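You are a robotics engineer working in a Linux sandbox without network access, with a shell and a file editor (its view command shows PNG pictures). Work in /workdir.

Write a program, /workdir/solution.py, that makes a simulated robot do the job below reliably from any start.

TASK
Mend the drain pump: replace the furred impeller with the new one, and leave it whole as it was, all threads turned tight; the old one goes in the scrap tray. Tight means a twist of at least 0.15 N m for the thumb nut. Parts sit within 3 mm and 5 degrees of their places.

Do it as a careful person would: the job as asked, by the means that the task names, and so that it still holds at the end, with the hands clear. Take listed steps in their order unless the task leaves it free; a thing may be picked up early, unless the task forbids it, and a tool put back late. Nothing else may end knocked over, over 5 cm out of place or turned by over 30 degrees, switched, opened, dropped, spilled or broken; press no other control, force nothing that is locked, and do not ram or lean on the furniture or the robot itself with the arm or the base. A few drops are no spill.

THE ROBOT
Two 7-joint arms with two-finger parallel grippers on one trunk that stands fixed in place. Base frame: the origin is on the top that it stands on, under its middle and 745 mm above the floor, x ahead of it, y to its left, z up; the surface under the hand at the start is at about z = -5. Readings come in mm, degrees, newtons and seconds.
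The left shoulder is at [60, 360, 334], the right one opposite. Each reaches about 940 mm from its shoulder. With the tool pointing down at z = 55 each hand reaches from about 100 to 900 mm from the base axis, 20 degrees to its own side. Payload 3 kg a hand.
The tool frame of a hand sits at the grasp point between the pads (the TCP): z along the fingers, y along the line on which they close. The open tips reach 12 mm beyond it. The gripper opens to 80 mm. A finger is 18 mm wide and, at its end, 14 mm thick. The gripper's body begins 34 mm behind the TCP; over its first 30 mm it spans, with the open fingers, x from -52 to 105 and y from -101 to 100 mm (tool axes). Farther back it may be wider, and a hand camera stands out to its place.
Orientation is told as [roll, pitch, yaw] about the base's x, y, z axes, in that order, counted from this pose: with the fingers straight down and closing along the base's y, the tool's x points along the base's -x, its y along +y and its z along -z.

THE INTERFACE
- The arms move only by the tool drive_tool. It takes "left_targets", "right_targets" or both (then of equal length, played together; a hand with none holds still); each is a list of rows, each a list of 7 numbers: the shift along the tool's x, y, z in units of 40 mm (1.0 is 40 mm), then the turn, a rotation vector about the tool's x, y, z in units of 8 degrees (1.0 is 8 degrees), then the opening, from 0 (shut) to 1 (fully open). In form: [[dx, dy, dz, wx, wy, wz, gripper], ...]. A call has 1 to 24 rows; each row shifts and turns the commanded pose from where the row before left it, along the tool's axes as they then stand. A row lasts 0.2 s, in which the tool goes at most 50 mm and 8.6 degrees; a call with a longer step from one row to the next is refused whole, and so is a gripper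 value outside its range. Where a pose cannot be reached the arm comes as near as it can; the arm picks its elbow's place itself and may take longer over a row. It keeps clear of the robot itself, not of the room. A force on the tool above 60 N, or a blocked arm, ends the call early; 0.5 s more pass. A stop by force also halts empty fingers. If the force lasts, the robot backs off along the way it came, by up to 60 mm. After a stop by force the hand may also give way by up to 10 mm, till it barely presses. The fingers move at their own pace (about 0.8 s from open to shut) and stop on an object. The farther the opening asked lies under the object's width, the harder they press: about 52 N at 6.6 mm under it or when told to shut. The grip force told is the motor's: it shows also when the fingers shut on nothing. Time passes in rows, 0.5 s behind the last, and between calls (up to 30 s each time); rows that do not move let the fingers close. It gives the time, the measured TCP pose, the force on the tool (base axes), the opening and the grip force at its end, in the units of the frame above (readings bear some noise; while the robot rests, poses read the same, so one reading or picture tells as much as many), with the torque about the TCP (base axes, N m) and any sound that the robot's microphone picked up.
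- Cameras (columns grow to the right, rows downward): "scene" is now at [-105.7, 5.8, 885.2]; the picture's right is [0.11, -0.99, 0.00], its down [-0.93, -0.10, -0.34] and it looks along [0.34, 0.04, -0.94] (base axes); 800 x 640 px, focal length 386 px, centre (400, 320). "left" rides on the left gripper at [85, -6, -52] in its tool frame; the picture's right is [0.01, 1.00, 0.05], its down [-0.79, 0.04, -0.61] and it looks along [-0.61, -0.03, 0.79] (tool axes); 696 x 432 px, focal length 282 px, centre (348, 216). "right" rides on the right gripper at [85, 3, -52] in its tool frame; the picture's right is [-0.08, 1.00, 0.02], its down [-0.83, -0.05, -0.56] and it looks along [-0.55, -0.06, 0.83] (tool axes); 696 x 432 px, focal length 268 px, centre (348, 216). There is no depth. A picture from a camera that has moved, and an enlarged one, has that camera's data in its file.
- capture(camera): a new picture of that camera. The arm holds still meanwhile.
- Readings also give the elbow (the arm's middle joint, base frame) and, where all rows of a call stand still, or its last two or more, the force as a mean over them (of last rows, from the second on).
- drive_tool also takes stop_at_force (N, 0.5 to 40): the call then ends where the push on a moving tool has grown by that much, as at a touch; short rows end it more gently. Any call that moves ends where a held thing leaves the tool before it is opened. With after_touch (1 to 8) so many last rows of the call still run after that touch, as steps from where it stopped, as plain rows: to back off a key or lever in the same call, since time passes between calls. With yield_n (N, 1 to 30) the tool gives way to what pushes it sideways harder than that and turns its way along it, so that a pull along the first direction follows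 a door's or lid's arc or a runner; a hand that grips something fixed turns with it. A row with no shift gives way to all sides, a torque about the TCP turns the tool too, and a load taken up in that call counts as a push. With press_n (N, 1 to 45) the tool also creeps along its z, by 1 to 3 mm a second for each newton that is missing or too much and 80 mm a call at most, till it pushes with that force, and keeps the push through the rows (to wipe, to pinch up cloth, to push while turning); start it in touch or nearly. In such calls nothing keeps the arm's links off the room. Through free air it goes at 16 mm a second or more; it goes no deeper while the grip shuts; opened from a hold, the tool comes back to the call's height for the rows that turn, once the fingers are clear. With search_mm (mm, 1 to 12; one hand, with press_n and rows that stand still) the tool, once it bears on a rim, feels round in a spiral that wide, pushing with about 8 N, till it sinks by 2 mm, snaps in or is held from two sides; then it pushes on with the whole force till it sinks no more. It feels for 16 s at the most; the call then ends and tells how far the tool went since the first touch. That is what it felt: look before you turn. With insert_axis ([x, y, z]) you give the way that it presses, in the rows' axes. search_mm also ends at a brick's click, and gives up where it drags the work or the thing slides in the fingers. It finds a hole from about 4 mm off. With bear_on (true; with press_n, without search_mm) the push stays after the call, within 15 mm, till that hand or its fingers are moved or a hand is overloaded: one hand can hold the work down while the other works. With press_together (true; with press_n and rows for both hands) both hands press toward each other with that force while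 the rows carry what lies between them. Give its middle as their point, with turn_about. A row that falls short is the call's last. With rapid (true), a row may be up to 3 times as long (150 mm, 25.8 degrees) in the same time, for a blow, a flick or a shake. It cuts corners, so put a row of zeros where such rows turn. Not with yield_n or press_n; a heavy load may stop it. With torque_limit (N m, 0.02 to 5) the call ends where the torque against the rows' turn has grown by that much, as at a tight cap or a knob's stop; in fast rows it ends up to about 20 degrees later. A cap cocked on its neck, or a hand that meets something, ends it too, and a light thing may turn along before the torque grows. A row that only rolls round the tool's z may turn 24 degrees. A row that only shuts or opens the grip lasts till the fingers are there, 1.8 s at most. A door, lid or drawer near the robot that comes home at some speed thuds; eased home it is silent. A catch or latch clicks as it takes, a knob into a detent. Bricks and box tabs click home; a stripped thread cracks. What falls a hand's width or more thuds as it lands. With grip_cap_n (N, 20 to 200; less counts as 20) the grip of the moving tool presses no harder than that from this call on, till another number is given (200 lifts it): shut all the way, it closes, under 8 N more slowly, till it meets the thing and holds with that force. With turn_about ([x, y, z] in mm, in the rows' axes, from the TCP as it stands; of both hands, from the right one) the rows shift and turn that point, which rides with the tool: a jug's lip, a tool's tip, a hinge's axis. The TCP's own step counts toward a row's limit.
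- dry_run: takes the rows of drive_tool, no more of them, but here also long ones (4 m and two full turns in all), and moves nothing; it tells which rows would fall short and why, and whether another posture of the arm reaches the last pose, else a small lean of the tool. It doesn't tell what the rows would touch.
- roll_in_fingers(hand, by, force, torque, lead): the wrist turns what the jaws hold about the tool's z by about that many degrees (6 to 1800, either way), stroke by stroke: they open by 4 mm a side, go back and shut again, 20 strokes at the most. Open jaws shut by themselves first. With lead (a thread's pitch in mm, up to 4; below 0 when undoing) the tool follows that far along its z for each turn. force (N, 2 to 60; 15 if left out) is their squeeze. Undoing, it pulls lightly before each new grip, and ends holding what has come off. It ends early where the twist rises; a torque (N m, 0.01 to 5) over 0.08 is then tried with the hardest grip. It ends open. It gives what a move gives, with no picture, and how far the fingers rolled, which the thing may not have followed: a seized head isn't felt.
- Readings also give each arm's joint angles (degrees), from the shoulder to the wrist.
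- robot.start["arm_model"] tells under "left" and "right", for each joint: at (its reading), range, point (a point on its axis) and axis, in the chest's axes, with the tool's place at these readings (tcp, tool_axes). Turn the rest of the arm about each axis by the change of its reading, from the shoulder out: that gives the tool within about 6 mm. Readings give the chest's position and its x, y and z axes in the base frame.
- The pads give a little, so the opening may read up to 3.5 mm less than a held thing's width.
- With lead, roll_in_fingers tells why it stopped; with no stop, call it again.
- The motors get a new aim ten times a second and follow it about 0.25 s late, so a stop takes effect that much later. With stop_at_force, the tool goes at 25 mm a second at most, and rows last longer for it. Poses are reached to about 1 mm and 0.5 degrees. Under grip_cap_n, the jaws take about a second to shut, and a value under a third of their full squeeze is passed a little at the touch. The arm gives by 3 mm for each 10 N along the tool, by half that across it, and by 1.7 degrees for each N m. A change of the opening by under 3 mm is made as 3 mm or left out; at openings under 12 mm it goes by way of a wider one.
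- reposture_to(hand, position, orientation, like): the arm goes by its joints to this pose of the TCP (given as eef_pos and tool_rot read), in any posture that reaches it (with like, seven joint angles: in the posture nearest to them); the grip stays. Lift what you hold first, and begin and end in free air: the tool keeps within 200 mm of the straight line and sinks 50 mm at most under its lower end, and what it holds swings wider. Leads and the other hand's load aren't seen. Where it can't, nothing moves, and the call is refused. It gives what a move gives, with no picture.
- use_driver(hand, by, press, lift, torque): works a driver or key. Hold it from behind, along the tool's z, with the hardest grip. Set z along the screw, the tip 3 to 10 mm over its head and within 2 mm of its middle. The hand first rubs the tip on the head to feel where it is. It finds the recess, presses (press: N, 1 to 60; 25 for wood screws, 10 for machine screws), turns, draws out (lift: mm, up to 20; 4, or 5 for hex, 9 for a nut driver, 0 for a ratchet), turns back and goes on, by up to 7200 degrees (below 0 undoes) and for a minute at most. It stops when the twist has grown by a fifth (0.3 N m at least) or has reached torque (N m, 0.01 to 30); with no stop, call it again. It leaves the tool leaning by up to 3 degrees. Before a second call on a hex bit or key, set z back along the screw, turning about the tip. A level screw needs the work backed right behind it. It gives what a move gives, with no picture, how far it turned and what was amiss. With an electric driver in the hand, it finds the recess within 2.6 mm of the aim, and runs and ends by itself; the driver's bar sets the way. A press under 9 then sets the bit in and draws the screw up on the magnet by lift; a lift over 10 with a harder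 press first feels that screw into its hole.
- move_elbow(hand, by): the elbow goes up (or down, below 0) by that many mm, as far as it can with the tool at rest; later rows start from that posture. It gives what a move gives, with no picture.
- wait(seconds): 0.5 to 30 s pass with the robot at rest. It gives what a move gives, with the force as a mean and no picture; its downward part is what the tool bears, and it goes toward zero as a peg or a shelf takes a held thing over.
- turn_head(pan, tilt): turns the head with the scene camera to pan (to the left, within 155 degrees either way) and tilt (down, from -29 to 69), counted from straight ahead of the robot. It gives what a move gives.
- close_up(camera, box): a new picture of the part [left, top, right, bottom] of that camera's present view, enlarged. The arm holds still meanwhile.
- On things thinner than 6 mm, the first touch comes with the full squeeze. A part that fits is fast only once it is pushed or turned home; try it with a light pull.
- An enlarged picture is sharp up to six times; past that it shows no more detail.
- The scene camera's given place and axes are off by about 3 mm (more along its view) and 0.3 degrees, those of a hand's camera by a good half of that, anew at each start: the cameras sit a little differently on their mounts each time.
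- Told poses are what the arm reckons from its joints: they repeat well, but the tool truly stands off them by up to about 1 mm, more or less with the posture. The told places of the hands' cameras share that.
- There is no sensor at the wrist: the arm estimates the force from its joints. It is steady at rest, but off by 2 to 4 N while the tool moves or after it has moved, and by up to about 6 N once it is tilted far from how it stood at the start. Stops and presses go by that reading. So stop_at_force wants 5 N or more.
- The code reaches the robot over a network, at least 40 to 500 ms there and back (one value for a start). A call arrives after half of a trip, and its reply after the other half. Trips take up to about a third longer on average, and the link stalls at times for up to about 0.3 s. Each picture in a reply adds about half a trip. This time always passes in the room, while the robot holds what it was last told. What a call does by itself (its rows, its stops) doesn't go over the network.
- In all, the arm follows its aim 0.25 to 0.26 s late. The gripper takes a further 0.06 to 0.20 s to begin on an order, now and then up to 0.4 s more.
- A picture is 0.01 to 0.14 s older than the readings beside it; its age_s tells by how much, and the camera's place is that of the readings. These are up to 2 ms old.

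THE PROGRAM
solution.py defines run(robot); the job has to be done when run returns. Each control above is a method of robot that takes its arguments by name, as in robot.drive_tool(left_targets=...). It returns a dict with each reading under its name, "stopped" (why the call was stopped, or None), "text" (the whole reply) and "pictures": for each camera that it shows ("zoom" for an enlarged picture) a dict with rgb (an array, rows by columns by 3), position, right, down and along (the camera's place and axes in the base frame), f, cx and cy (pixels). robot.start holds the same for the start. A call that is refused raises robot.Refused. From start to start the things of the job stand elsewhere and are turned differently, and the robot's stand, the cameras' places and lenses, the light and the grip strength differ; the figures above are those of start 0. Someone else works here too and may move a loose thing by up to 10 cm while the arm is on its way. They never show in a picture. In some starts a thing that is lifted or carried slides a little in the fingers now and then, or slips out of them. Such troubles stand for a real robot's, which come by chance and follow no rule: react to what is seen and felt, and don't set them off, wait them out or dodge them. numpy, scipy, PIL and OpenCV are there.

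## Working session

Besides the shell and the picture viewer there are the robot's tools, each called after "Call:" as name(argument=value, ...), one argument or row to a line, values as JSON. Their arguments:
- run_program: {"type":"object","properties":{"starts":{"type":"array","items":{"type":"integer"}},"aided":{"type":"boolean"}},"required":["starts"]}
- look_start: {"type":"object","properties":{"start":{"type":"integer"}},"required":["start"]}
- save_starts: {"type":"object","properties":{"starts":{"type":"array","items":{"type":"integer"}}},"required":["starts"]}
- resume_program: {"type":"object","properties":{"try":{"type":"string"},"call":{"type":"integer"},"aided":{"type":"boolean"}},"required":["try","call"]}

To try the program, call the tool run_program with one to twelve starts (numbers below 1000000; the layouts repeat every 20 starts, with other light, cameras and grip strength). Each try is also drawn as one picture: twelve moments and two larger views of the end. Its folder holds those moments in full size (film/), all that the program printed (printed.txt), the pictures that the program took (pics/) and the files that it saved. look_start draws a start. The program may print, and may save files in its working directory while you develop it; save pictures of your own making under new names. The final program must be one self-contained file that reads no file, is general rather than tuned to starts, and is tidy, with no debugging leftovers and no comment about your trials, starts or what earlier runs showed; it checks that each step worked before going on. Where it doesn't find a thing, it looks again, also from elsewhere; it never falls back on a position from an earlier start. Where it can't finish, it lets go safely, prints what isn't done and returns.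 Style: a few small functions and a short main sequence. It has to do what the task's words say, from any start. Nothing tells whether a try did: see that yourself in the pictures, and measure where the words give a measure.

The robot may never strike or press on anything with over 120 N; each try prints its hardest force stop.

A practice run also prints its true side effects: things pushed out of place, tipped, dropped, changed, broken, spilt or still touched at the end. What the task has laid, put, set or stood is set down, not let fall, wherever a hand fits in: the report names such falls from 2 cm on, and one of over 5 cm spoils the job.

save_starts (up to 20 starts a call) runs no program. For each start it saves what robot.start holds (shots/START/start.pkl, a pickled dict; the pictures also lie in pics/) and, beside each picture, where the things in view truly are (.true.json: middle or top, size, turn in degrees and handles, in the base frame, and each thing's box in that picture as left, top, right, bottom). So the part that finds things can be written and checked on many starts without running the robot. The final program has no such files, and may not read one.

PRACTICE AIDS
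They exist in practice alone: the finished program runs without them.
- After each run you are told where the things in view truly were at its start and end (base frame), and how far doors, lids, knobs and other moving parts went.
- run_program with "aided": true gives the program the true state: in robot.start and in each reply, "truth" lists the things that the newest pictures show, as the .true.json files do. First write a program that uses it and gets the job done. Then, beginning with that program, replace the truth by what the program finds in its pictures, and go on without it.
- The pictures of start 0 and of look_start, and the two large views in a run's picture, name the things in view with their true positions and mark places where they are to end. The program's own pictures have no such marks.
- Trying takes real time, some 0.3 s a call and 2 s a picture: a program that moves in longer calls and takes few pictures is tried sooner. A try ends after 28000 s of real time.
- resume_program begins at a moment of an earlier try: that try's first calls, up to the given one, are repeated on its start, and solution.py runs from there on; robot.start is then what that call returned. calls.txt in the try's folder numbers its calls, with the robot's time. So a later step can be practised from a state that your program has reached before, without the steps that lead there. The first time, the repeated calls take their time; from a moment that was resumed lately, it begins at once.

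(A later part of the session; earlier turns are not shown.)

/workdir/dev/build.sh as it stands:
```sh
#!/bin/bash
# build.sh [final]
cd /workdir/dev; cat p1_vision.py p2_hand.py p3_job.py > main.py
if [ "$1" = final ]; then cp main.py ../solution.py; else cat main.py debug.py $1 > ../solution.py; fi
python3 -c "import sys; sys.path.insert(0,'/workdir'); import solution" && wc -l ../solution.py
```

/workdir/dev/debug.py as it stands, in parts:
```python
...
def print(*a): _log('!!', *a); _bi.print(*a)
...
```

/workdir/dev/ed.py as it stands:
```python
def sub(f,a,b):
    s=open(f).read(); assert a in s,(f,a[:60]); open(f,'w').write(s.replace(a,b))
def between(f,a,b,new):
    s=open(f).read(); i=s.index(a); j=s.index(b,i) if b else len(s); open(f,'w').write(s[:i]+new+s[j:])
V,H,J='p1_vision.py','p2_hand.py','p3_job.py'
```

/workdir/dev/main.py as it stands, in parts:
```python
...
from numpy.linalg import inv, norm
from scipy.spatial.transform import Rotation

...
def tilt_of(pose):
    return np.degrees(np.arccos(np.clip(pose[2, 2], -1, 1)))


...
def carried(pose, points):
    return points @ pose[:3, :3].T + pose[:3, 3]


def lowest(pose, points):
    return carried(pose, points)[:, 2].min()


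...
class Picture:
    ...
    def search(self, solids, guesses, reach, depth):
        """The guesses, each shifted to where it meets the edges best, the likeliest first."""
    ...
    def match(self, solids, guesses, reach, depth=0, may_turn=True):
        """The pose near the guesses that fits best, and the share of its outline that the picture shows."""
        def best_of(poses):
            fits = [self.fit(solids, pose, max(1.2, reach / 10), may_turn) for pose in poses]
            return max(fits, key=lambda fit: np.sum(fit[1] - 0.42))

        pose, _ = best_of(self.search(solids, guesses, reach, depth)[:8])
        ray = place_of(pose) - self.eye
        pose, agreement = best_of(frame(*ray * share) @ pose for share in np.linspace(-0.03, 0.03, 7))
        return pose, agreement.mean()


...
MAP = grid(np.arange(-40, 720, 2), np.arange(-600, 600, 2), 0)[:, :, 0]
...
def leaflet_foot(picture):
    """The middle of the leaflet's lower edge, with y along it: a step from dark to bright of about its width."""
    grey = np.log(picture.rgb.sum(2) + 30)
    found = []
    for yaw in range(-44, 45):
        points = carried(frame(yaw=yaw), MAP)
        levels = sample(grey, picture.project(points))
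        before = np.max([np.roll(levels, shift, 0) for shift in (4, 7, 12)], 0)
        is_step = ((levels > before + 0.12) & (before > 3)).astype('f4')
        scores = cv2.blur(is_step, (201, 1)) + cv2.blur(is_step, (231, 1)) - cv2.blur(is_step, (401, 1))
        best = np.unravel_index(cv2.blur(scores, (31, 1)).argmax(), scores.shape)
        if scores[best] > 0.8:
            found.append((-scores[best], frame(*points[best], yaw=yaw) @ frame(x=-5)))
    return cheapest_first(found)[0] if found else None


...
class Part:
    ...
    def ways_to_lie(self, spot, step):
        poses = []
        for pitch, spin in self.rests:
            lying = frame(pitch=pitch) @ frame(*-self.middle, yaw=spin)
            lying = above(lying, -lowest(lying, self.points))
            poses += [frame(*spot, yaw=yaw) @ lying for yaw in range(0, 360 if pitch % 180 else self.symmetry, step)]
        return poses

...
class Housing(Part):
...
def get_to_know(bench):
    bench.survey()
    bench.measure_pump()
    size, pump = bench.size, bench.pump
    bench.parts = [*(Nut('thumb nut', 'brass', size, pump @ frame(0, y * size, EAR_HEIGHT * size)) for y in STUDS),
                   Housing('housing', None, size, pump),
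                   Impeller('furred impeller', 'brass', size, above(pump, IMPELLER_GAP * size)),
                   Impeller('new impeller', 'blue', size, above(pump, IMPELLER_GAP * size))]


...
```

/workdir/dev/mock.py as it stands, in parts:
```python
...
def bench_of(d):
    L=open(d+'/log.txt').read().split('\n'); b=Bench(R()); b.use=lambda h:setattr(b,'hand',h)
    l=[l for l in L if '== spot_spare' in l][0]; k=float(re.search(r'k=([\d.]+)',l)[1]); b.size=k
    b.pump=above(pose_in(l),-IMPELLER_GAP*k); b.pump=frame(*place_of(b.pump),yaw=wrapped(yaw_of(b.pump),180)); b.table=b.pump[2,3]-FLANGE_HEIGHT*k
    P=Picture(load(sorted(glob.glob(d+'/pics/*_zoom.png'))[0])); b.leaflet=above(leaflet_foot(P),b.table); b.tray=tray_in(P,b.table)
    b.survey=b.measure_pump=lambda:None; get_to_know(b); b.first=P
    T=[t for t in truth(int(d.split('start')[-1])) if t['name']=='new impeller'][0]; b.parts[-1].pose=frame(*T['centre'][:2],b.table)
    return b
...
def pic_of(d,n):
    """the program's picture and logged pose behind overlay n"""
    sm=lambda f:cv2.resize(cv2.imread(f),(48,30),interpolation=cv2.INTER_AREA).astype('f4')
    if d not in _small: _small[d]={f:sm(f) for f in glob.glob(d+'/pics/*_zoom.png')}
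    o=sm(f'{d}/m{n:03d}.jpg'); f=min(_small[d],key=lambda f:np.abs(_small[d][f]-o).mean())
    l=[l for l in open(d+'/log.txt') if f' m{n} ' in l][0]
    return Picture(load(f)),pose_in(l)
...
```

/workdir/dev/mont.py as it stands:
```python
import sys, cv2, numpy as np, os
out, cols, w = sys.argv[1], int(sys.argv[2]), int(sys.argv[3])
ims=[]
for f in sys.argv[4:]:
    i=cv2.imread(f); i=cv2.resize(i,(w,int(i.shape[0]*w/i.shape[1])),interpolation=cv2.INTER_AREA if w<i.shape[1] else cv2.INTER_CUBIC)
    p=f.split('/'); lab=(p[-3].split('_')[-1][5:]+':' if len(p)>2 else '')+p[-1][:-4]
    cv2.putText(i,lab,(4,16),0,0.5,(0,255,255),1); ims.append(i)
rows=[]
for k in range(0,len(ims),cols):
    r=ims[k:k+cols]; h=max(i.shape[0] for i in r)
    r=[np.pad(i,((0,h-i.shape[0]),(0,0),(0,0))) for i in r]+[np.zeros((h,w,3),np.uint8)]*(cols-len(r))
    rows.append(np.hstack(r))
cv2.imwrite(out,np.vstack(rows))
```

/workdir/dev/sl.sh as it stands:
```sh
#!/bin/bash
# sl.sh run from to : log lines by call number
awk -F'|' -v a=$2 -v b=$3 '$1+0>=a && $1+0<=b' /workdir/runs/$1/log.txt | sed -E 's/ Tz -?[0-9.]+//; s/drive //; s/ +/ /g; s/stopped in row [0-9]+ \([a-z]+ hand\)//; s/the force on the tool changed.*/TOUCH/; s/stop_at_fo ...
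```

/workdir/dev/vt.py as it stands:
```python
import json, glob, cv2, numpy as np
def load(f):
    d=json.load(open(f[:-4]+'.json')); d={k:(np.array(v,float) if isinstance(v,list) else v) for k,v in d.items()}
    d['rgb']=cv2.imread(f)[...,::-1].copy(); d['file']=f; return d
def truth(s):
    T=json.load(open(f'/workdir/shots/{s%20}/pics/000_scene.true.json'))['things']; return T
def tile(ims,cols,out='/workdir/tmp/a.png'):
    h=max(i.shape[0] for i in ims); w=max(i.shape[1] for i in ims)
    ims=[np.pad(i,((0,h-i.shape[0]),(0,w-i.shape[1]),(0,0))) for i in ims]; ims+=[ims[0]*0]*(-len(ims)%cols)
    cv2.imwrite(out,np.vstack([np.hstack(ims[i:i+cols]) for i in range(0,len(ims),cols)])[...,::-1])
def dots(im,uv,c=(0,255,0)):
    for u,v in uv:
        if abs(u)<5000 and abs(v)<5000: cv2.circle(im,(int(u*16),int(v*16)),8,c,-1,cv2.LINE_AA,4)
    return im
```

View /workdir/tmp/a.png

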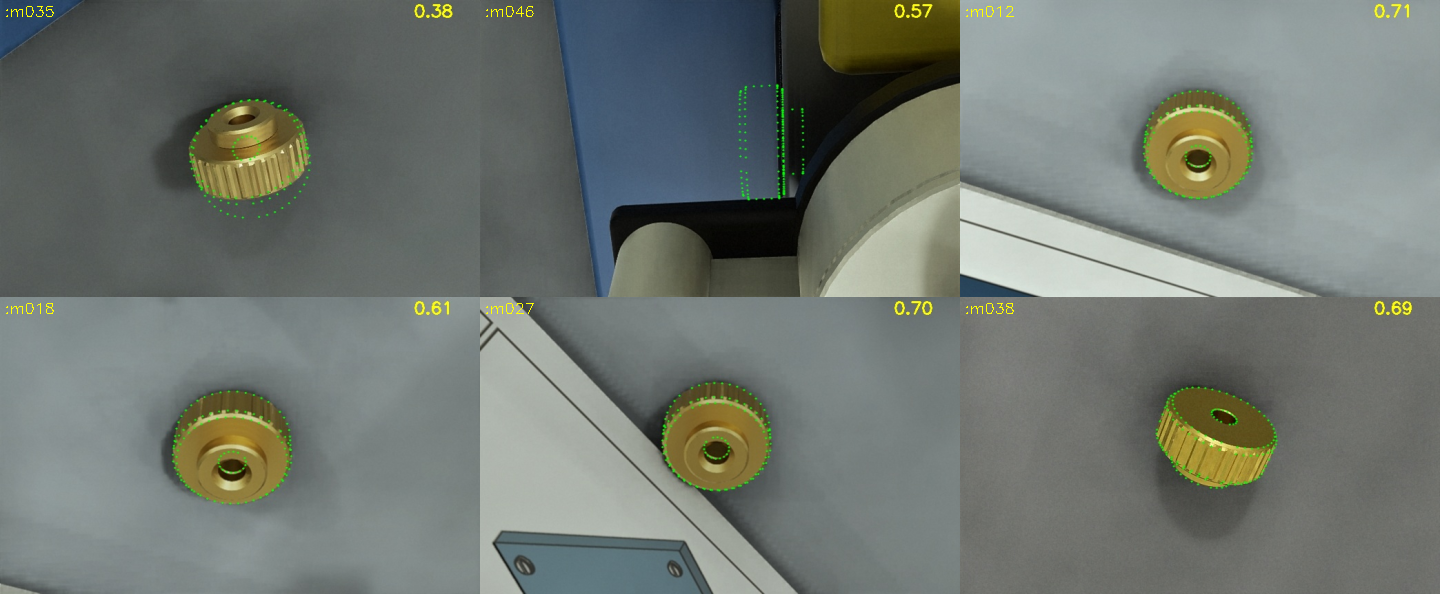

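```bash
cd /workdir/dev; cat > /tmp/e.py <<'E'
from ed import *
sub(V,'''        pose, _ = best_of(self.search(solids, guesses, reach, depth)[:8])
''','''        by_tilt = {}
        for pose in self.search(solids, guesses, reach, depth):
            by_tilt.setdefault(round(tilt_of(pose) / 15), []).append(pose)
        pose, _ = best_of(pose for poses in by_tilt.values() for pose in poses[:8])
''')
sub(V,'''        is_step = ((levels > before + 0.12) & (before > 3)).astype('f4')
        scores = cv2.blur(is_step, (201, 1)) + cv2.blur(is_step, (231, 1)) - cv2.blur(is_step, (401, 1))
        best = np.unravel_index(cv2.blur(scores, (31, 1)).argmax(), scores.shape)
''','''        is_step = ((levels > before + 0.12) & (before > 3) & (MAP[..., 0] > 250)).astype('f4')
        narrow, wide, beyond = (uniform_filter1d(is_step, cells, mode='constant') for cells in (201, 231, 401))
        scores = uniform_filter1d(narrow + wide - beyond, 31)
        best = np.unravel_index(scores.argmax(), scores.shape)
''')
sub(V,"from scipy.spatial","from scipy.ndimage import uniform_filter1d\nfrom scipy.spatial")
sub(J,"Housing('housing', None,","Housing('housing', 'white',")
E
PYTHONPATH=. python3 /tmp/e.py; ./build.sh; cat > t11.py <<'E'
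from mock import *
import time
for s,ns in ((22,(35,29,13)),(30,(12,18,27,29)),(32,(38,)),(29,(12,))):
    d=f'/workdir/runs/030_start{s}'; b=bench_of(d); nut=b.parts[0]
    for n in ns:
        P,p=pic_of(d,n); t=time.time(); c=carried(p,nut.middle)
        q,sc=P.match(nut.solids,nut.ways_to_lie((*c[:2],b.table),8),14,12); print(s,n,f'{sc:.2f} t{tilt_of(q):.0f}',round(lowest(q,nut.points)-b.table,1),round(time.time()-t))
E
python3 t11.py; cd ..; dev/sl.sh 030_start29 262 330 | grep " m[0-9]" | cut -c1-100 | head -8; python3 dev/mont.py tmp/a.png 4 380 runs/030_start29/m0{29,30,33,34}.jpg
```

```text
1152 ../solution.py
22 35 0.65 t89 4.9 27
22 29 0.77 t179 4.5 27
22 13 0.00 t90 2.7 26
30 12 0.71 t179 -2.0 27
30 18 0.72 t179 -1.8 26
30 27 0.75 t180 -1.8 27
30 29 0.69 t179 -1.2 25
32 38 0.69 t90 2.3 24
29 12 0.74 t179 1.9 24
273|629 m29 thumb n 0.44 [313.1 156.5 89.0]y145.5t90.8 d[0.4 -10.2 2.6] TRUE pump ho[297 117 83]t0
287|676 m30 thumb n 0.41 [356.6 216.0 -6.4]y143.2t90.3 d[21.4 12.4 2.5] TRUE thumb n[332 203 -1]t0
293|711 m31 thumb n 0.47 [544.4 -602.5 -11.6]y89.1t106.3 d[12.4 -13.5 -2.8] TRUE scrap t[349 -200 6]
299|746 m32 thumb n 0.54 [371.1 110.7 -10.4]y178.6t60.2 d[-4.9 2.7 -1.5] TRUE thumb n[332 203 -1]t0
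304|778 m33 thumb n 0.29 [338.1 100.6 49.4]y143.4t85.5 d[-3.9 -0.4 -6.6] TRUE pump ho[297 117 83]t0
308|804 m34 thumb n 0.39 [272.4 172.6 97.2]y-90.7t108.0 d[-13.6 -8.4 5.1] TRUE pump ho[297 117 83]t0
312|833 m35 thumb n 0.44 [307.6 106.9 106.3]y1.1t7.2 d[-14.4 10.9 14.2] TRUE pump ho[297 117 83]t0
320|860 m36 thumb n 0.41 [326.0 186.9 55.0]y-127.1t67.6 d[6.7 1.9 -1.1] TRUE thumb n[332 203 -1]t0
```

View /workdir/tmp/a.png

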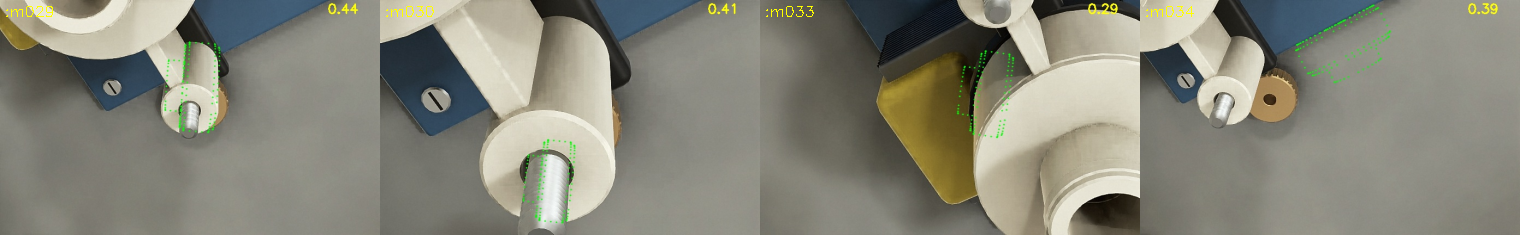

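```bash
cd /workdir/dev; ls; wc -l p1_vision.py p2_hand.py p3_job.py; cat build.sh
```

```text
base.py
build.sh
core.py
debug.py
dl.sh
ed.py
g1.py
g2.py
g3.py
g4.py
geo.py
kin.py
lg.py
main.py
mock.py
mont.py
old
p1_vision.py
p2_hand.py
p3_job.py
shape.py
sl.sh
t1.py
t10.py
t11.py
t2.py
t3.py
t4.py
t5.py
t6.py
t7.py
t8.py
t9.py
vt.py
x_drop.py
x_post.py
x_press.py
x_shape.py
  306 p1_vision.py
  153 p2_hand.py
  640 p3_job.py
 1099 total
#!/bin/bash
# build.sh [final]
cd /workdir/dev; cat p1_vision.py p2_hand.py p3_job.py > main.py
if [ "$1" = final ]; then cp main.py ../solution.py; else cat main.py debug.py $1 > ../solution.py; fi
python3 -c "import sys; sys.path.insert(0,'/workdir'); import solution" && wc -l ../solution.py
```

```bash
cd /workdir/dev; cat p1_vision.py
```

```text
"""Mends the drain pump: thumb nuts and housing off, impellers exchanged, housing and nuts back on.

Poses are 4 x 4 matrices in the base frame, in mm and degrees. A part's origin is the middle of its foot.
A hand's pose has its z pointing back from the fingers, so that a hand reaching down stands upright.
"""
import itertools
from contextlib import suppress

import cv2
import numpy as np
from numpy.linalg import inv, norm
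from scipy.ndimage import uniform_filter1d
from scipy.spatial.transform import Rotation


class Trouble(Exception):
    """A step did not go as it should."""


# ---------------------------------------------------------------- geometry

def frame(x=0, y=0, z=0, roll=0, pitch=0, yaw=0):
    pose = np.eye(4)
    pose[:3, :3] = Rotation.from_euler('xyz', [roll, pitch, yaw], degrees=True).as_matrix()
    pose[:3, 3] = x, y, z
    return pose


def place_of(pose):
    return pose[:3, 3]


def yaw_of(pose):
    return np.degrees(np.arctan2(-pose[0, 1], pose[1, 1]))


def tilt_of(pose):
    return np.degrees(np.arccos(np.clip(pose[2, 2], -1, 1)))


def upright(pose):
    return frame(*place_of(pose), yaw=yaw_of(pose))


def above(pose, height):
    return frame(z=height) @ pose


def carried(pose, points):
    return points @ pose[:3, :3].T + pose[:3, 3]


def lowest(pose, points):
    return carried(pose, points)[:, 2].min()


def wrapped(angle, period=360):
    return (angle + period / 2) % period - period / 2


def cheapest_first(costs_and_things):
    return [thing for _, thing in sorted(costs_and_things, key=lambda entry: entry[0])]


def grid(*axes):
    return np.stack(np.meshgrid(*axes, indexing='ij'), -1).astype(float)


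class Solid:
    """A box or a cylinder about its z, given by the pose of its middle and its half sizes."""

    def __init__(self, pose, half, is_round):
        self.pose, self.inverse = pose, inv(pose)
        self.half, self.is_round = np.maximum(half, 0.05), is_round

    def moved(self, pose):
        return Solid(pose @ self.pose, self.half, self.is_round)

    def scaled(self, size):
        return Solid(frame(*place_of(self.pose) * (size - 1)) @ self.pose, self.half * size, self.is_round)

    def edges(self, eye):
        """Pairs of close points along the edges and along the flanks that the eye sees."""
        def span(count):
            return np.linspace(-1, 1, int(count) + 2)[1:-1, None] + [0, 1e-3]

        def line(*columns):
            return np.stack(np.broadcast_arrays(*columns), -1)

        if self.is_round:
            x, y, _ = carried(self.inverse, eye) / self.half
            flanks = np.arctan2(y, x) + np.arccos(1 / max(np.hypot(x, y), 1)) * np.array([1, -1])
            rim = np.pi * span(10 + 3 * self.half[0])
            lines = [line(np.cos(rim), np.sin(rim), end) for end in (-1, 1)]
            lines += [line(np.cos(flank), np.sin(flank), span(self.half[2])) for flank in flanks]
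        else:
            lines = [np.roll(line(span(self.half[axis]), a, b), axis, -1)
                     for axis in range(3) for a in (-1, 1) for b in (-1, 1)]
        return carried(self.pose, np.concatenate(lines) * self.half)

    def hides(self, points, eye):
        start = carried(self.inverse, points) / (self.half - 0.03)
        ray = carried(self.inverse, eye) / (self.half - 0.03) - start + 1e-9
        first, last = np.sort([(-1 - start) / ray, (1 - start) / ray], axis=0)
        enter, leave = first.max(1).clip(0), last.min(1)
        start, ray = start[:, :2], ray[:, :2]
        nearest = np.clip(-(start * ray).sum(1) / (ray ** 2).sum(1), enter, leave)
        return (enter < leave) & (self.is_round * norm(start + nearest[:, None] * ray, axis=1) < 1)

    def distance(self, points):
        return norm((np.abs(carried(self.inverse, points)) - self.half).clip(0), axis=-1)


def points_of(solids):
    return np.concatenate([solid.edges(np.zeros(3))[::3, 0] for solid in solids])


def is_clear(solids, poses, cloud, margin):
    clouds = (carried(inv(pose), cloud) for pose in poses)
    return all(solid.distance(points).min() > margin for points in clouds for solid in solids)


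def cylinder(radius, low, high, **where):
    return Solid(frame(**where) @ frame(z=(low + high) / 2), (radius, radius, (high - low) / 2), True)


def box(xs, ys, zs, **where):
    return Solid(frame(**where) @ frame(*np.mean([xs, ys, zs], 1)), np.ptp([xs, ys, zs], 1) / 2, False)


# ---------------------------------------------------------------- shapes, at the pump's nominal size

STUDS = (-48, 48)
FLANGE_HEIGHT, EAR_HEIGHT, IMPELLER_GAP = 63.4, 29.5, 2.6
NUT = [cylinder(6.5, 0, 4), cylinder(3.8, 0, 2), cylinder(11.4, 5, 11.4), cylinder(10.62, 4, 12.5),
       cylinder(2.62, 6, 12.5)]
IMPELLER = [cylinder(19.2, 0, 2), cylinder(6.27, 1, 19), cylinder(4.85, 5, 20.6),
            *(box((-19.1, 19.1), (-1.17, 1.17), (2, 15.3), yaw=yaw) for yaw in (30, 90, 150))]
HOUSING = [cylinder(27.4, 0.5, EAR_HEIGHT), cylinder(12.4, EAR_HEIGHT, 49.9), cylinder(8.55, 30, 49.9),
           box((-1.9, 1.9), (-42, 42), (2.3, 27.7)),
           *(cylinder(radius, 0.5, EAR_HEIGHT, y=y) for radius in (7.7, 2.8) for y in STUDS),
           *(cylinder(radius, 20, 54.5, z=15.4, pitch=-90) for radius in (8.7, 6))]
CLOSED_PUMP = HOUSING + [solid.moved(frame(0, y, EAR_HEIGHT)) for solid in NUT for y in STUDS]
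PAD_CORNERS = np.array([(-8.75, 0, -9.6), (-8.75, 9.35, -9.6), (-8.75, 9.35, 5.5), (-8.75, 7.9, 5.5),
                        (8.75, 7.9, 5.5), (8.75, 0, 5.5)])


def fingers(gap):
    return [box(xs, side * (gap / 2 + np.array(ys)), zs) for side in (-1, 1)
            for xs, ys, zs in (((-9, 9), (0, 14), (-12.6, 8)), ((-10, 10), (6, 22), (8, 20)),
                               ((-11, 11), (12, 30), (20, 36)))]


def pad_outlines(gap):
    pads = [(PAD_CORNERS + [0, gap / 2, 0]) * [1, side, 1] for side in (-1, 1)]
    return [box(*zip(a, b)) for corners in pads for a, b in zip(corners, corners[1:])]


# ---------------------------------------------------------------- fitting shapes to pictures

def sample(image, pixels):
    return cv2.remap(image, pixels.astype('f4'), None, cv2.INTER_CUBIC)


class Picture:
    """A camera's picture, with the direction and strength of its edges."""

    def __init__(self, shot, correction=0, screens=()):
        self.eye, self.screens = np.array(shot['position']) + correction, screens
        self.axes = np.array([shot['right'], shot['down'], shot['along']])
        self.focal, self.centre = shot['f'], np.array([shot['cx'], shot['cy']]) - 0.5
        self.rgb = np.asarray(shot['rgb'], 'f4')
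        down, right = np.gradient(cv2.GaussianBlur(np.sqrt(self.rgb + 8), (0, 0), 1), axis=(0, 1))
        self.edges = np.dstack([(right ** 2 - down ** 2).sum(2), (2 * right * down).sum(2)])
        self.directions = self.edges / ((right ** 2 + down ** 2).sum(2, keepdims=True) + 0.02)

    def project(self, points):
        seen = (points - self.eye) @ self.axes.T
        return seen[..., :2] / seen[..., 2:].clip(1) * self.focal + self.centre

    def pixels_per_mm(self, point):
        return self.focal / max((point - self.eye) @ self.axes[2], 30)

    def outline(self, solids, pose):
        """The edge points in view, their normals in space, and their normals in the picture as doubled angles."""
        eye = carried(inv(pose), self.eye)
        edges = np.concatenate([solid.edges(eye) for solid in solids])
        edges = carried(pose, edges[~np.any([solid.hides(edges[:, 0], eye) for solid in solids], 0)])
        for screen in self.screens:
            shown = ~screen.hides(edges[:, 0], self.eye)
            edges = edges[shown] if shown.sum() > 30 else edges
        normals = np.cross(edges[:, 1] - edges[:, 0], edges[:, 0] - self.eye)
        u, v = (self.project(edges[:, 1]) - self.project(edges[:, 0])).T
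        doubled = 2 * np.arctan2(u, -v)
        return edges[:, 0], normals / norm(normals, axis=1)[:, None], np.c_[np.cos(doubled), np.sin(doubled)]

    def search(self, solids, guesses, reach, depth):
        """The guesses, each shifted to where it meets the edges best, the likeliest first."""
        step = max(1, reach / 12)
        across = np.arange(-reach, reach + 0.1, step)
        shifts = grid(across, across, np.linspace(-depth, depth, 1 + 2 * int(depth / 2 / step))).reshape(-1, 3)
        directions = cv2.GaussianBlur(self.directions, (0, 0), 0.5 * step * self.pixels_per_mm(place_of(guesses[0])))
        found = []
        for guess in guesses:
            points, _, doubled = self.outline(solids, guess)
            few = slice(None, None, len(points) // 150 + 1)
            scores = (sample(directions, self.project(points[few] + shifts[:, None])) * doubled[few]).sum(2).mean(1)
            found.append((-scores.max(), frame(*shifts[scores.argmax()]) @ guess))
        return cheapest_first(found)

    def snap(self, solids, pose, reach, may_turn):
        """The pose, drawn onto the strongest edges within reach."""
        points, normals, doubled = self.outline(solids, pose)
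        steps, middle = np.linspace(-reach, reach, 41), points.mean(0)
        probes = self.project(points[:, None] + steps[:, None] * normals[:, None])
        strength = np.sqrt((sample(self.edges, probes) * doubled[:, None]).sum(2).clip(0))
        strength *= np.exp(-(steps / reach) ** 2 / 2)
        offsets = steps[strength.argmax(1)]
        trust = np.minimum(strength.max(1) / 0.4, 1) * (np.abs(offsets) < reach)
        effects, change = np.c_[normals, np.cross(points - middle, normals)], np.zeros(6)
        damping = np.diag([0.02] * 3 + [10 if may_turn else 1e12] * 3)
        for _ in range(5):
            weighted = effects.T * trust / (1 + ((effects @ change - offsets) * 4 / reach) ** 2)
            change = np.linalg.solve(weighted @ effects + damping, weighted @ offsets)
        return frame(*middle + change[:3], *np.degrees(change[3:])) @ frame(*-middle) @ pose

    def fit(self, solids, pose, reach, may_turn):
        """The pose that fits the edges, and how well each point of its outline is borne out."""
        finest = 2 / self.pixels_per_mm(place_of(pose))
        for snap_reach in np.geomspace(max(reach, finest), max(0.35, finest), 10):
            pose = self.snap(solids, pose, snap_reach, may_turn)
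        points, _, doubled = self.outline(solids, pose)
        return pose, (sample(self.directions, self.project(points[None])) * doubled).sum(2)

    def match(self, solids, guesses, reach, depth=0, may_turn=True):
        """The pose near the guesses that fits best, and the share of its outline that the picture shows."""
        def best_of(poses):
            fits = [self.fit(solids, pose, max(1.2, reach / 10), may_turn) for pose in poses]
            return max(fits, key=lambda fit: np.sum(fit[1] - 0.42))

        by_tilt = {}
        for pose in self.search(solids, guesses, reach, depth):
            by_tilt.setdefault(round(tilt_of(pose) / 15), []).append(pose)
        pose, _ = best_of(pose for poses in by_tilt.values() for pose in poses[:8])
        ray = place_of(pose) - self.eye
        pose, agreement = best_of(frame(*ray * share) @ pose for share in np.linspace(-0.03, 0.03, 7))
        return pose, agreement.mean()


def enlarged(robot, camera, view, point, width):
    """A new picture of so many mm about a point, which is given as the camera saw it in that view."""
    size = np.array(view.rgb.shape[1::-1])
    half = size / 2 * np.clip(width * view.pixels_per_mm(point) / size[0], 1 / 6, 1)
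    middle = np.clip(view.project(point), half, size - half)
    return robot.close_up(camera=camera, box=[int(v) for v in (*middle - half, *middle + half)])['pictures']['zoom']


# ---------------------------------------------------------------- finding things by their colour

MAP = grid(np.arange(-40, 720, 2), np.arange(-600, 600, 2), 0)[:, :, 0]
LOOKS = {'red': lambda r, g, b: r > 1.9 * g,
         'blue': lambda r, g, b: g + b > 3.6 * r,
         'brass': lambda r, g, b: (r > 1.3 * b) & (g > 1.15 * b) & (r < 1.6 * g),
         'white': lambda r, g, b: (r > 1.1) & (b > 1)}


def top_view(picture, height):
    return sample(cv2.GaussianBlur(picture.rgb, (0, 0), 0.7), picture.project(MAP + [0, 0, height])).clip(0, 255)


def patches(picture, look, height, earlier=None):
    """The outlines of the patches on a level plane that have that look against the table, or an earlier picture."""
    rgb = top_view(picture, height)
    seen = rgb.sum(2) > 0
    table_colour = np.median(picture.rgb.reshape(-1, 3) if seen.mean() < 0.1 else rgb[seen], axis=0)
    background = top_view(earlier, height) if earlier else table_colour
    mask = (LOOKS[look](*cv2.split((rgb + 5) / (background + 5))) & seen).astype('u1')
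    contours, _ = cv2.findContours(cv2.medianBlur(mask, 3), cv2.RETR_LIST, cv2.CHAIN_APPROX_SIMPLE)
    outlines = [MAP[contour[:, 0, 1], contour[:, 0, 0], :2].astype('f4') for contour in contours]
    return [outline for outline in outlines if cv2.contourArea(outline, True) > 60]


def leaflet_foot(picture):
    """The middle of the leaflet's lower edge, with y along it: a step from dark to bright of about its width."""
    grey = np.log(picture.rgb.sum(2) + 30)
    found = []
    for yaw in range(-44, 45):
        points = carried(frame(yaw=yaw), MAP)
        levels = sample(grey, picture.project(points))
        before = np.max([np.roll(levels, shift, 0) for shift in (4, 7, 12)], 0)
        is_step = ((levels > before + 0.12) & (before > 3) & (MAP[..., 0] > 250)).astype('f4')
        narrow, wide, beyond = (uniform_filter1d(is_step, cells, mode='constant') for cells in (201, 231, 401))
        scores = uniform_filter1d(narrow + wide - beyond, 31)
        best = np.unravel_index(scores.argmax(), scores.shape)
        if scores[best] > 0.8:
            found.append((-scores[best], frame(*points[best], yaw=yaw) @ frame(x=-5)))
    return cheapest_first(found)[0] if found else None


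def tray_in(picture, table):
    """The pose of the scrap tray, if the picture shows all of it."""
    for outline in patches(picture, 'red', table + 22):
        middle, sides, yaw = cv2.minAreaRect(outline)
        if np.abs(np.sort(sides) - [102, 122]).max() < 16:
            return frame(*middle, table, yaw=yaw + 90 * (sides[0] < sides[1]))
    return None
```

```bash
cd /workdir/dev; cat p2_hand.py
```

```text
# ---------------------------------------------------------------- one hand

TOOL_AXES = np.array([-1, 1, -1])
GRIPPER_BODY = [box((-24, 24), (-101, 101), (34, 60)), box((-32, 32), (-103, 103), (50, 100)),
                box((-105, 52), (-20, 20), (34, 100)), box((-90, 90), (-90, 90), (100, 150)),
                box((-125, 125), (-125, 125), (150, 270))]
CAMERA, WRIST = np.array([-85, 0, 52]), np.array([0, 0, 210])
WRIST_MIDDLE = -45
SAFE_HEIGHT = 430
RESTING, READY = [60, -32, -50, 122, -25, 80, 20], [53, -20, 0, 127, 0, 73, 0]


class Hand:
    """An arm with its gripper and camera."""

    def __init__(self, robot, name):
        self.robot, self.name, self.reply = robot, name, robot.start
        self.side = 1 if name == 'left' else -1
        self.shoulder = np.array([60, 360 * self.side])
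        self.over_bench = frame(330, 0, SAFE_HEIGHT, yaw=-50 * self.side)
        self.out_of_the_way = frame(520, 380 * self.side, SAFE_HEIGHT)
        self.aim, self.opening, self.posture = self.pose, self.gap, None
        self.first_pose, self.first_view = self.pose, Picture(robot.start['pictures'][name])
        self.camera_error = None

    def reading(self, key):
        return self.reply[f'{self.name}_{key}']

    @property
    def pose(self):
        return frame(*self.reading('eef_pos'), *self.reading('tool_rot'))

    @property
    def gap(self):
        return self.reading('finger_gap')

    def bearing(self, pose):
        ahead, aside = carried(pose, WRIST)[:2] - self.shoulder
        return np.degrees(np.arctan2(aside, ahead))

    def awkwardness(self, pose):
        """A cost for a twisted wrist and a folded arm; infinite near the ends of their ranges."""
        twist = wrapped(self.side * (yaw_of(pose) - self.bearing(pose)) - WRIST_MIDDLE)
        stretch = norm(carried(pose, WRIST)[:2] - self.shoulder)
        return abs(twist + WRIST_MIDDLE) + 2 * max(0, 420 - stretch) if abs(twist) < 140 and stretch > 315 else np.inf

    def coordinates(self, pose):
        """Place, roll, pitch and yaw, with the yaw counted the way that the wrist can turn."""
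        roll, pitch, yaw = Rotation.from_matrix(pose[:3, :3]).as_euler('xyz', degrees=True)
        near = self.bearing(pose) + self.side * WRIST_MIDDLE
        if abs(wrapped(yaw - yaw_of(self.aim))) < 15:
            near = self.bearing(self.aim) + self.side * self.reading('joint angles')[6]
        return np.r_[place_of(pose), roll, pitch, near + wrapped(yaw - near)]

    def track(self, start, goal, step, turn=8):
        """Poses along the straight way, at most so many mm and degrees apart."""
        start, goal = self.coordinates(start), self.coordinates(goal)
        change = np.abs(goal - start)
        count = int(max(norm(change[:3]) / step, change[3:].sum() / turn)) + 2
        return [frame(*point) for point in np.linspace(start, goal, count)]

    def rows(self, track):
        steps = [inv(a) @ b for a, b in zip(track, track[1:])]
        return [np.r_[place_of(step) * TOOL_AXES / 40,
                      Rotation.from_matrix(step[:3, :3]).as_rotvec(degrees=True) * TOOL_AXES / 8,
                      min(self.opening / 80, 1)].tolist() for step in steps]

    def call(self, control, **arguments):
        try:
            return getattr(self.robot, control)(**arguments)
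        except self.robot.Refused as refusal:
            raise Trouble(refusal) from refusal

    def can_reach(self, stops):
        rows = [row for a, b in zip(stops, stops[1:]) for row in self.rows(self.track(a, b, 400, 90))]
        with suppress(Trouble):
            return self.call('dry_run', **{f'{self.name}_targets': rows})['text'].startswith('every row is in reach')
        return False

    def act(self, control, **arguments):
        """Runs one of the robot's own routines with this hand and tells why it stopped."""
        self.reply = self.call(control, hand=self.name, **arguments)
        self.aim = self.pose
        return self.reply['stopped'] or ''

    def drive(self, track, **options):
        """Follows a track; tells whether a touch that was asked for ended it."""
        self.posture = None
        self.reply = self.call('drive_tool', **{f'{self.name}_targets': self.rows(track)}, **options)
        stopped = self.reply['stopped'] or ('out of reach' if 'out of reach' in self.reply['text'] else '')
        lag = place_of(self.pose) - place_of(track[-1])
        twist = Rotation.from_matrix((inv(track[-1]) @ self.pose)[:3, :3]).as_rotvec(degrees=True)
        self.aim = self.pose if stopped else frame(*lag * 0.4) @ track[-1] @ frame(0, 0, 0, *twist * 0.4)
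        if stopped and 'as was asked' not in stopped and 'search_mm' not in options:
            raise Trouble(stopped.split(';')[0])
        return bool(stopped)

    def move(self, pose, step=35, **options):
        track = self.track(self.aim, pose, step)
        return any(self.drive(track[first:first + 25], **options) for first in range(0, len(track) - 1, 24))

    def feel_down(self, depth):
        return self.move(above(self.aim, -depth), step=2.5, stop_at_force=7)

    def feel_for_hole(self):
        self.drive([self.aim] * 14, press_n=10, search_mm=3)

    def nudge(self, rise):
        """A small step up or down that gives way sideways; tells the upward force after it."""
        x, y, _ = self.reading('ft_force')
        self.drive([self.aim, frame(0.1 * x, 0.1 * y, np.clip(rise, -3, 3)) @ self.aim])
        self.aim = self.pose
        return self.reading('ft_force')[2]

    def creep(self, rise, limit):
        """Pulls or pushes step by step, then eases off; tells whether it came so far within the force limit."""
        goal, force = self.pose[2, 3] + rise, 0
        for _ in range(80):
            if abs(force) < limit and (goal - self.pose[2, 3]) * rise > 0:
                force = self.nudge(np.sign(rise) * max(1, 0.3 * (limit - abs(force))))
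        came_through = abs(force) < limit
        for _ in range(8):
            if force * np.sign(rise) < -6:
                force = self.nudge(0.3 * force)
        return came_through

    def grip(self, opening):
        self.opening = opening
        self.drive([self.aim] * 2)

    def take_posture(self, pose, posture):
        if self.posture is not posture:
            self.move(above(self.aim, SAFE_HEIGHT - self.aim[2, 3]), step=45)
            self.move(pose, step=45)
            self.act('reposture_to', position=place_of(pose).tolist(), orientation=[0, 0, yaw_of(pose)], like=posture)
            self.posture = posture

    def picture(self, point, width):
        pose = self.pose
        shot = enlarged(self.robot, self.name, self.first_view, carried(self.first_pose @ inv(pose), point), width)
        if self.camera_error is None:
            return Picture(shot)
        return Picture(shot, pose[:3, :3] @ self.camera_error, [solid.moved(pose) for solid in fingers(self.gap)])

    def calibrate(self):
        """Finds where the camera truly sits from how it sees the finger pads."""
        self.grip(20)
        pads, score = self.picture(place_of(self.pose), 130).match(pad_outlines(self.gap), [self.pose], 8, 8, False)
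        if score < 0.7:
            raise Trouble(f'the {self.name} camera does not make out the fingers')
        self.camera_error = -place_of(inv(self.pose) @ pads)
```

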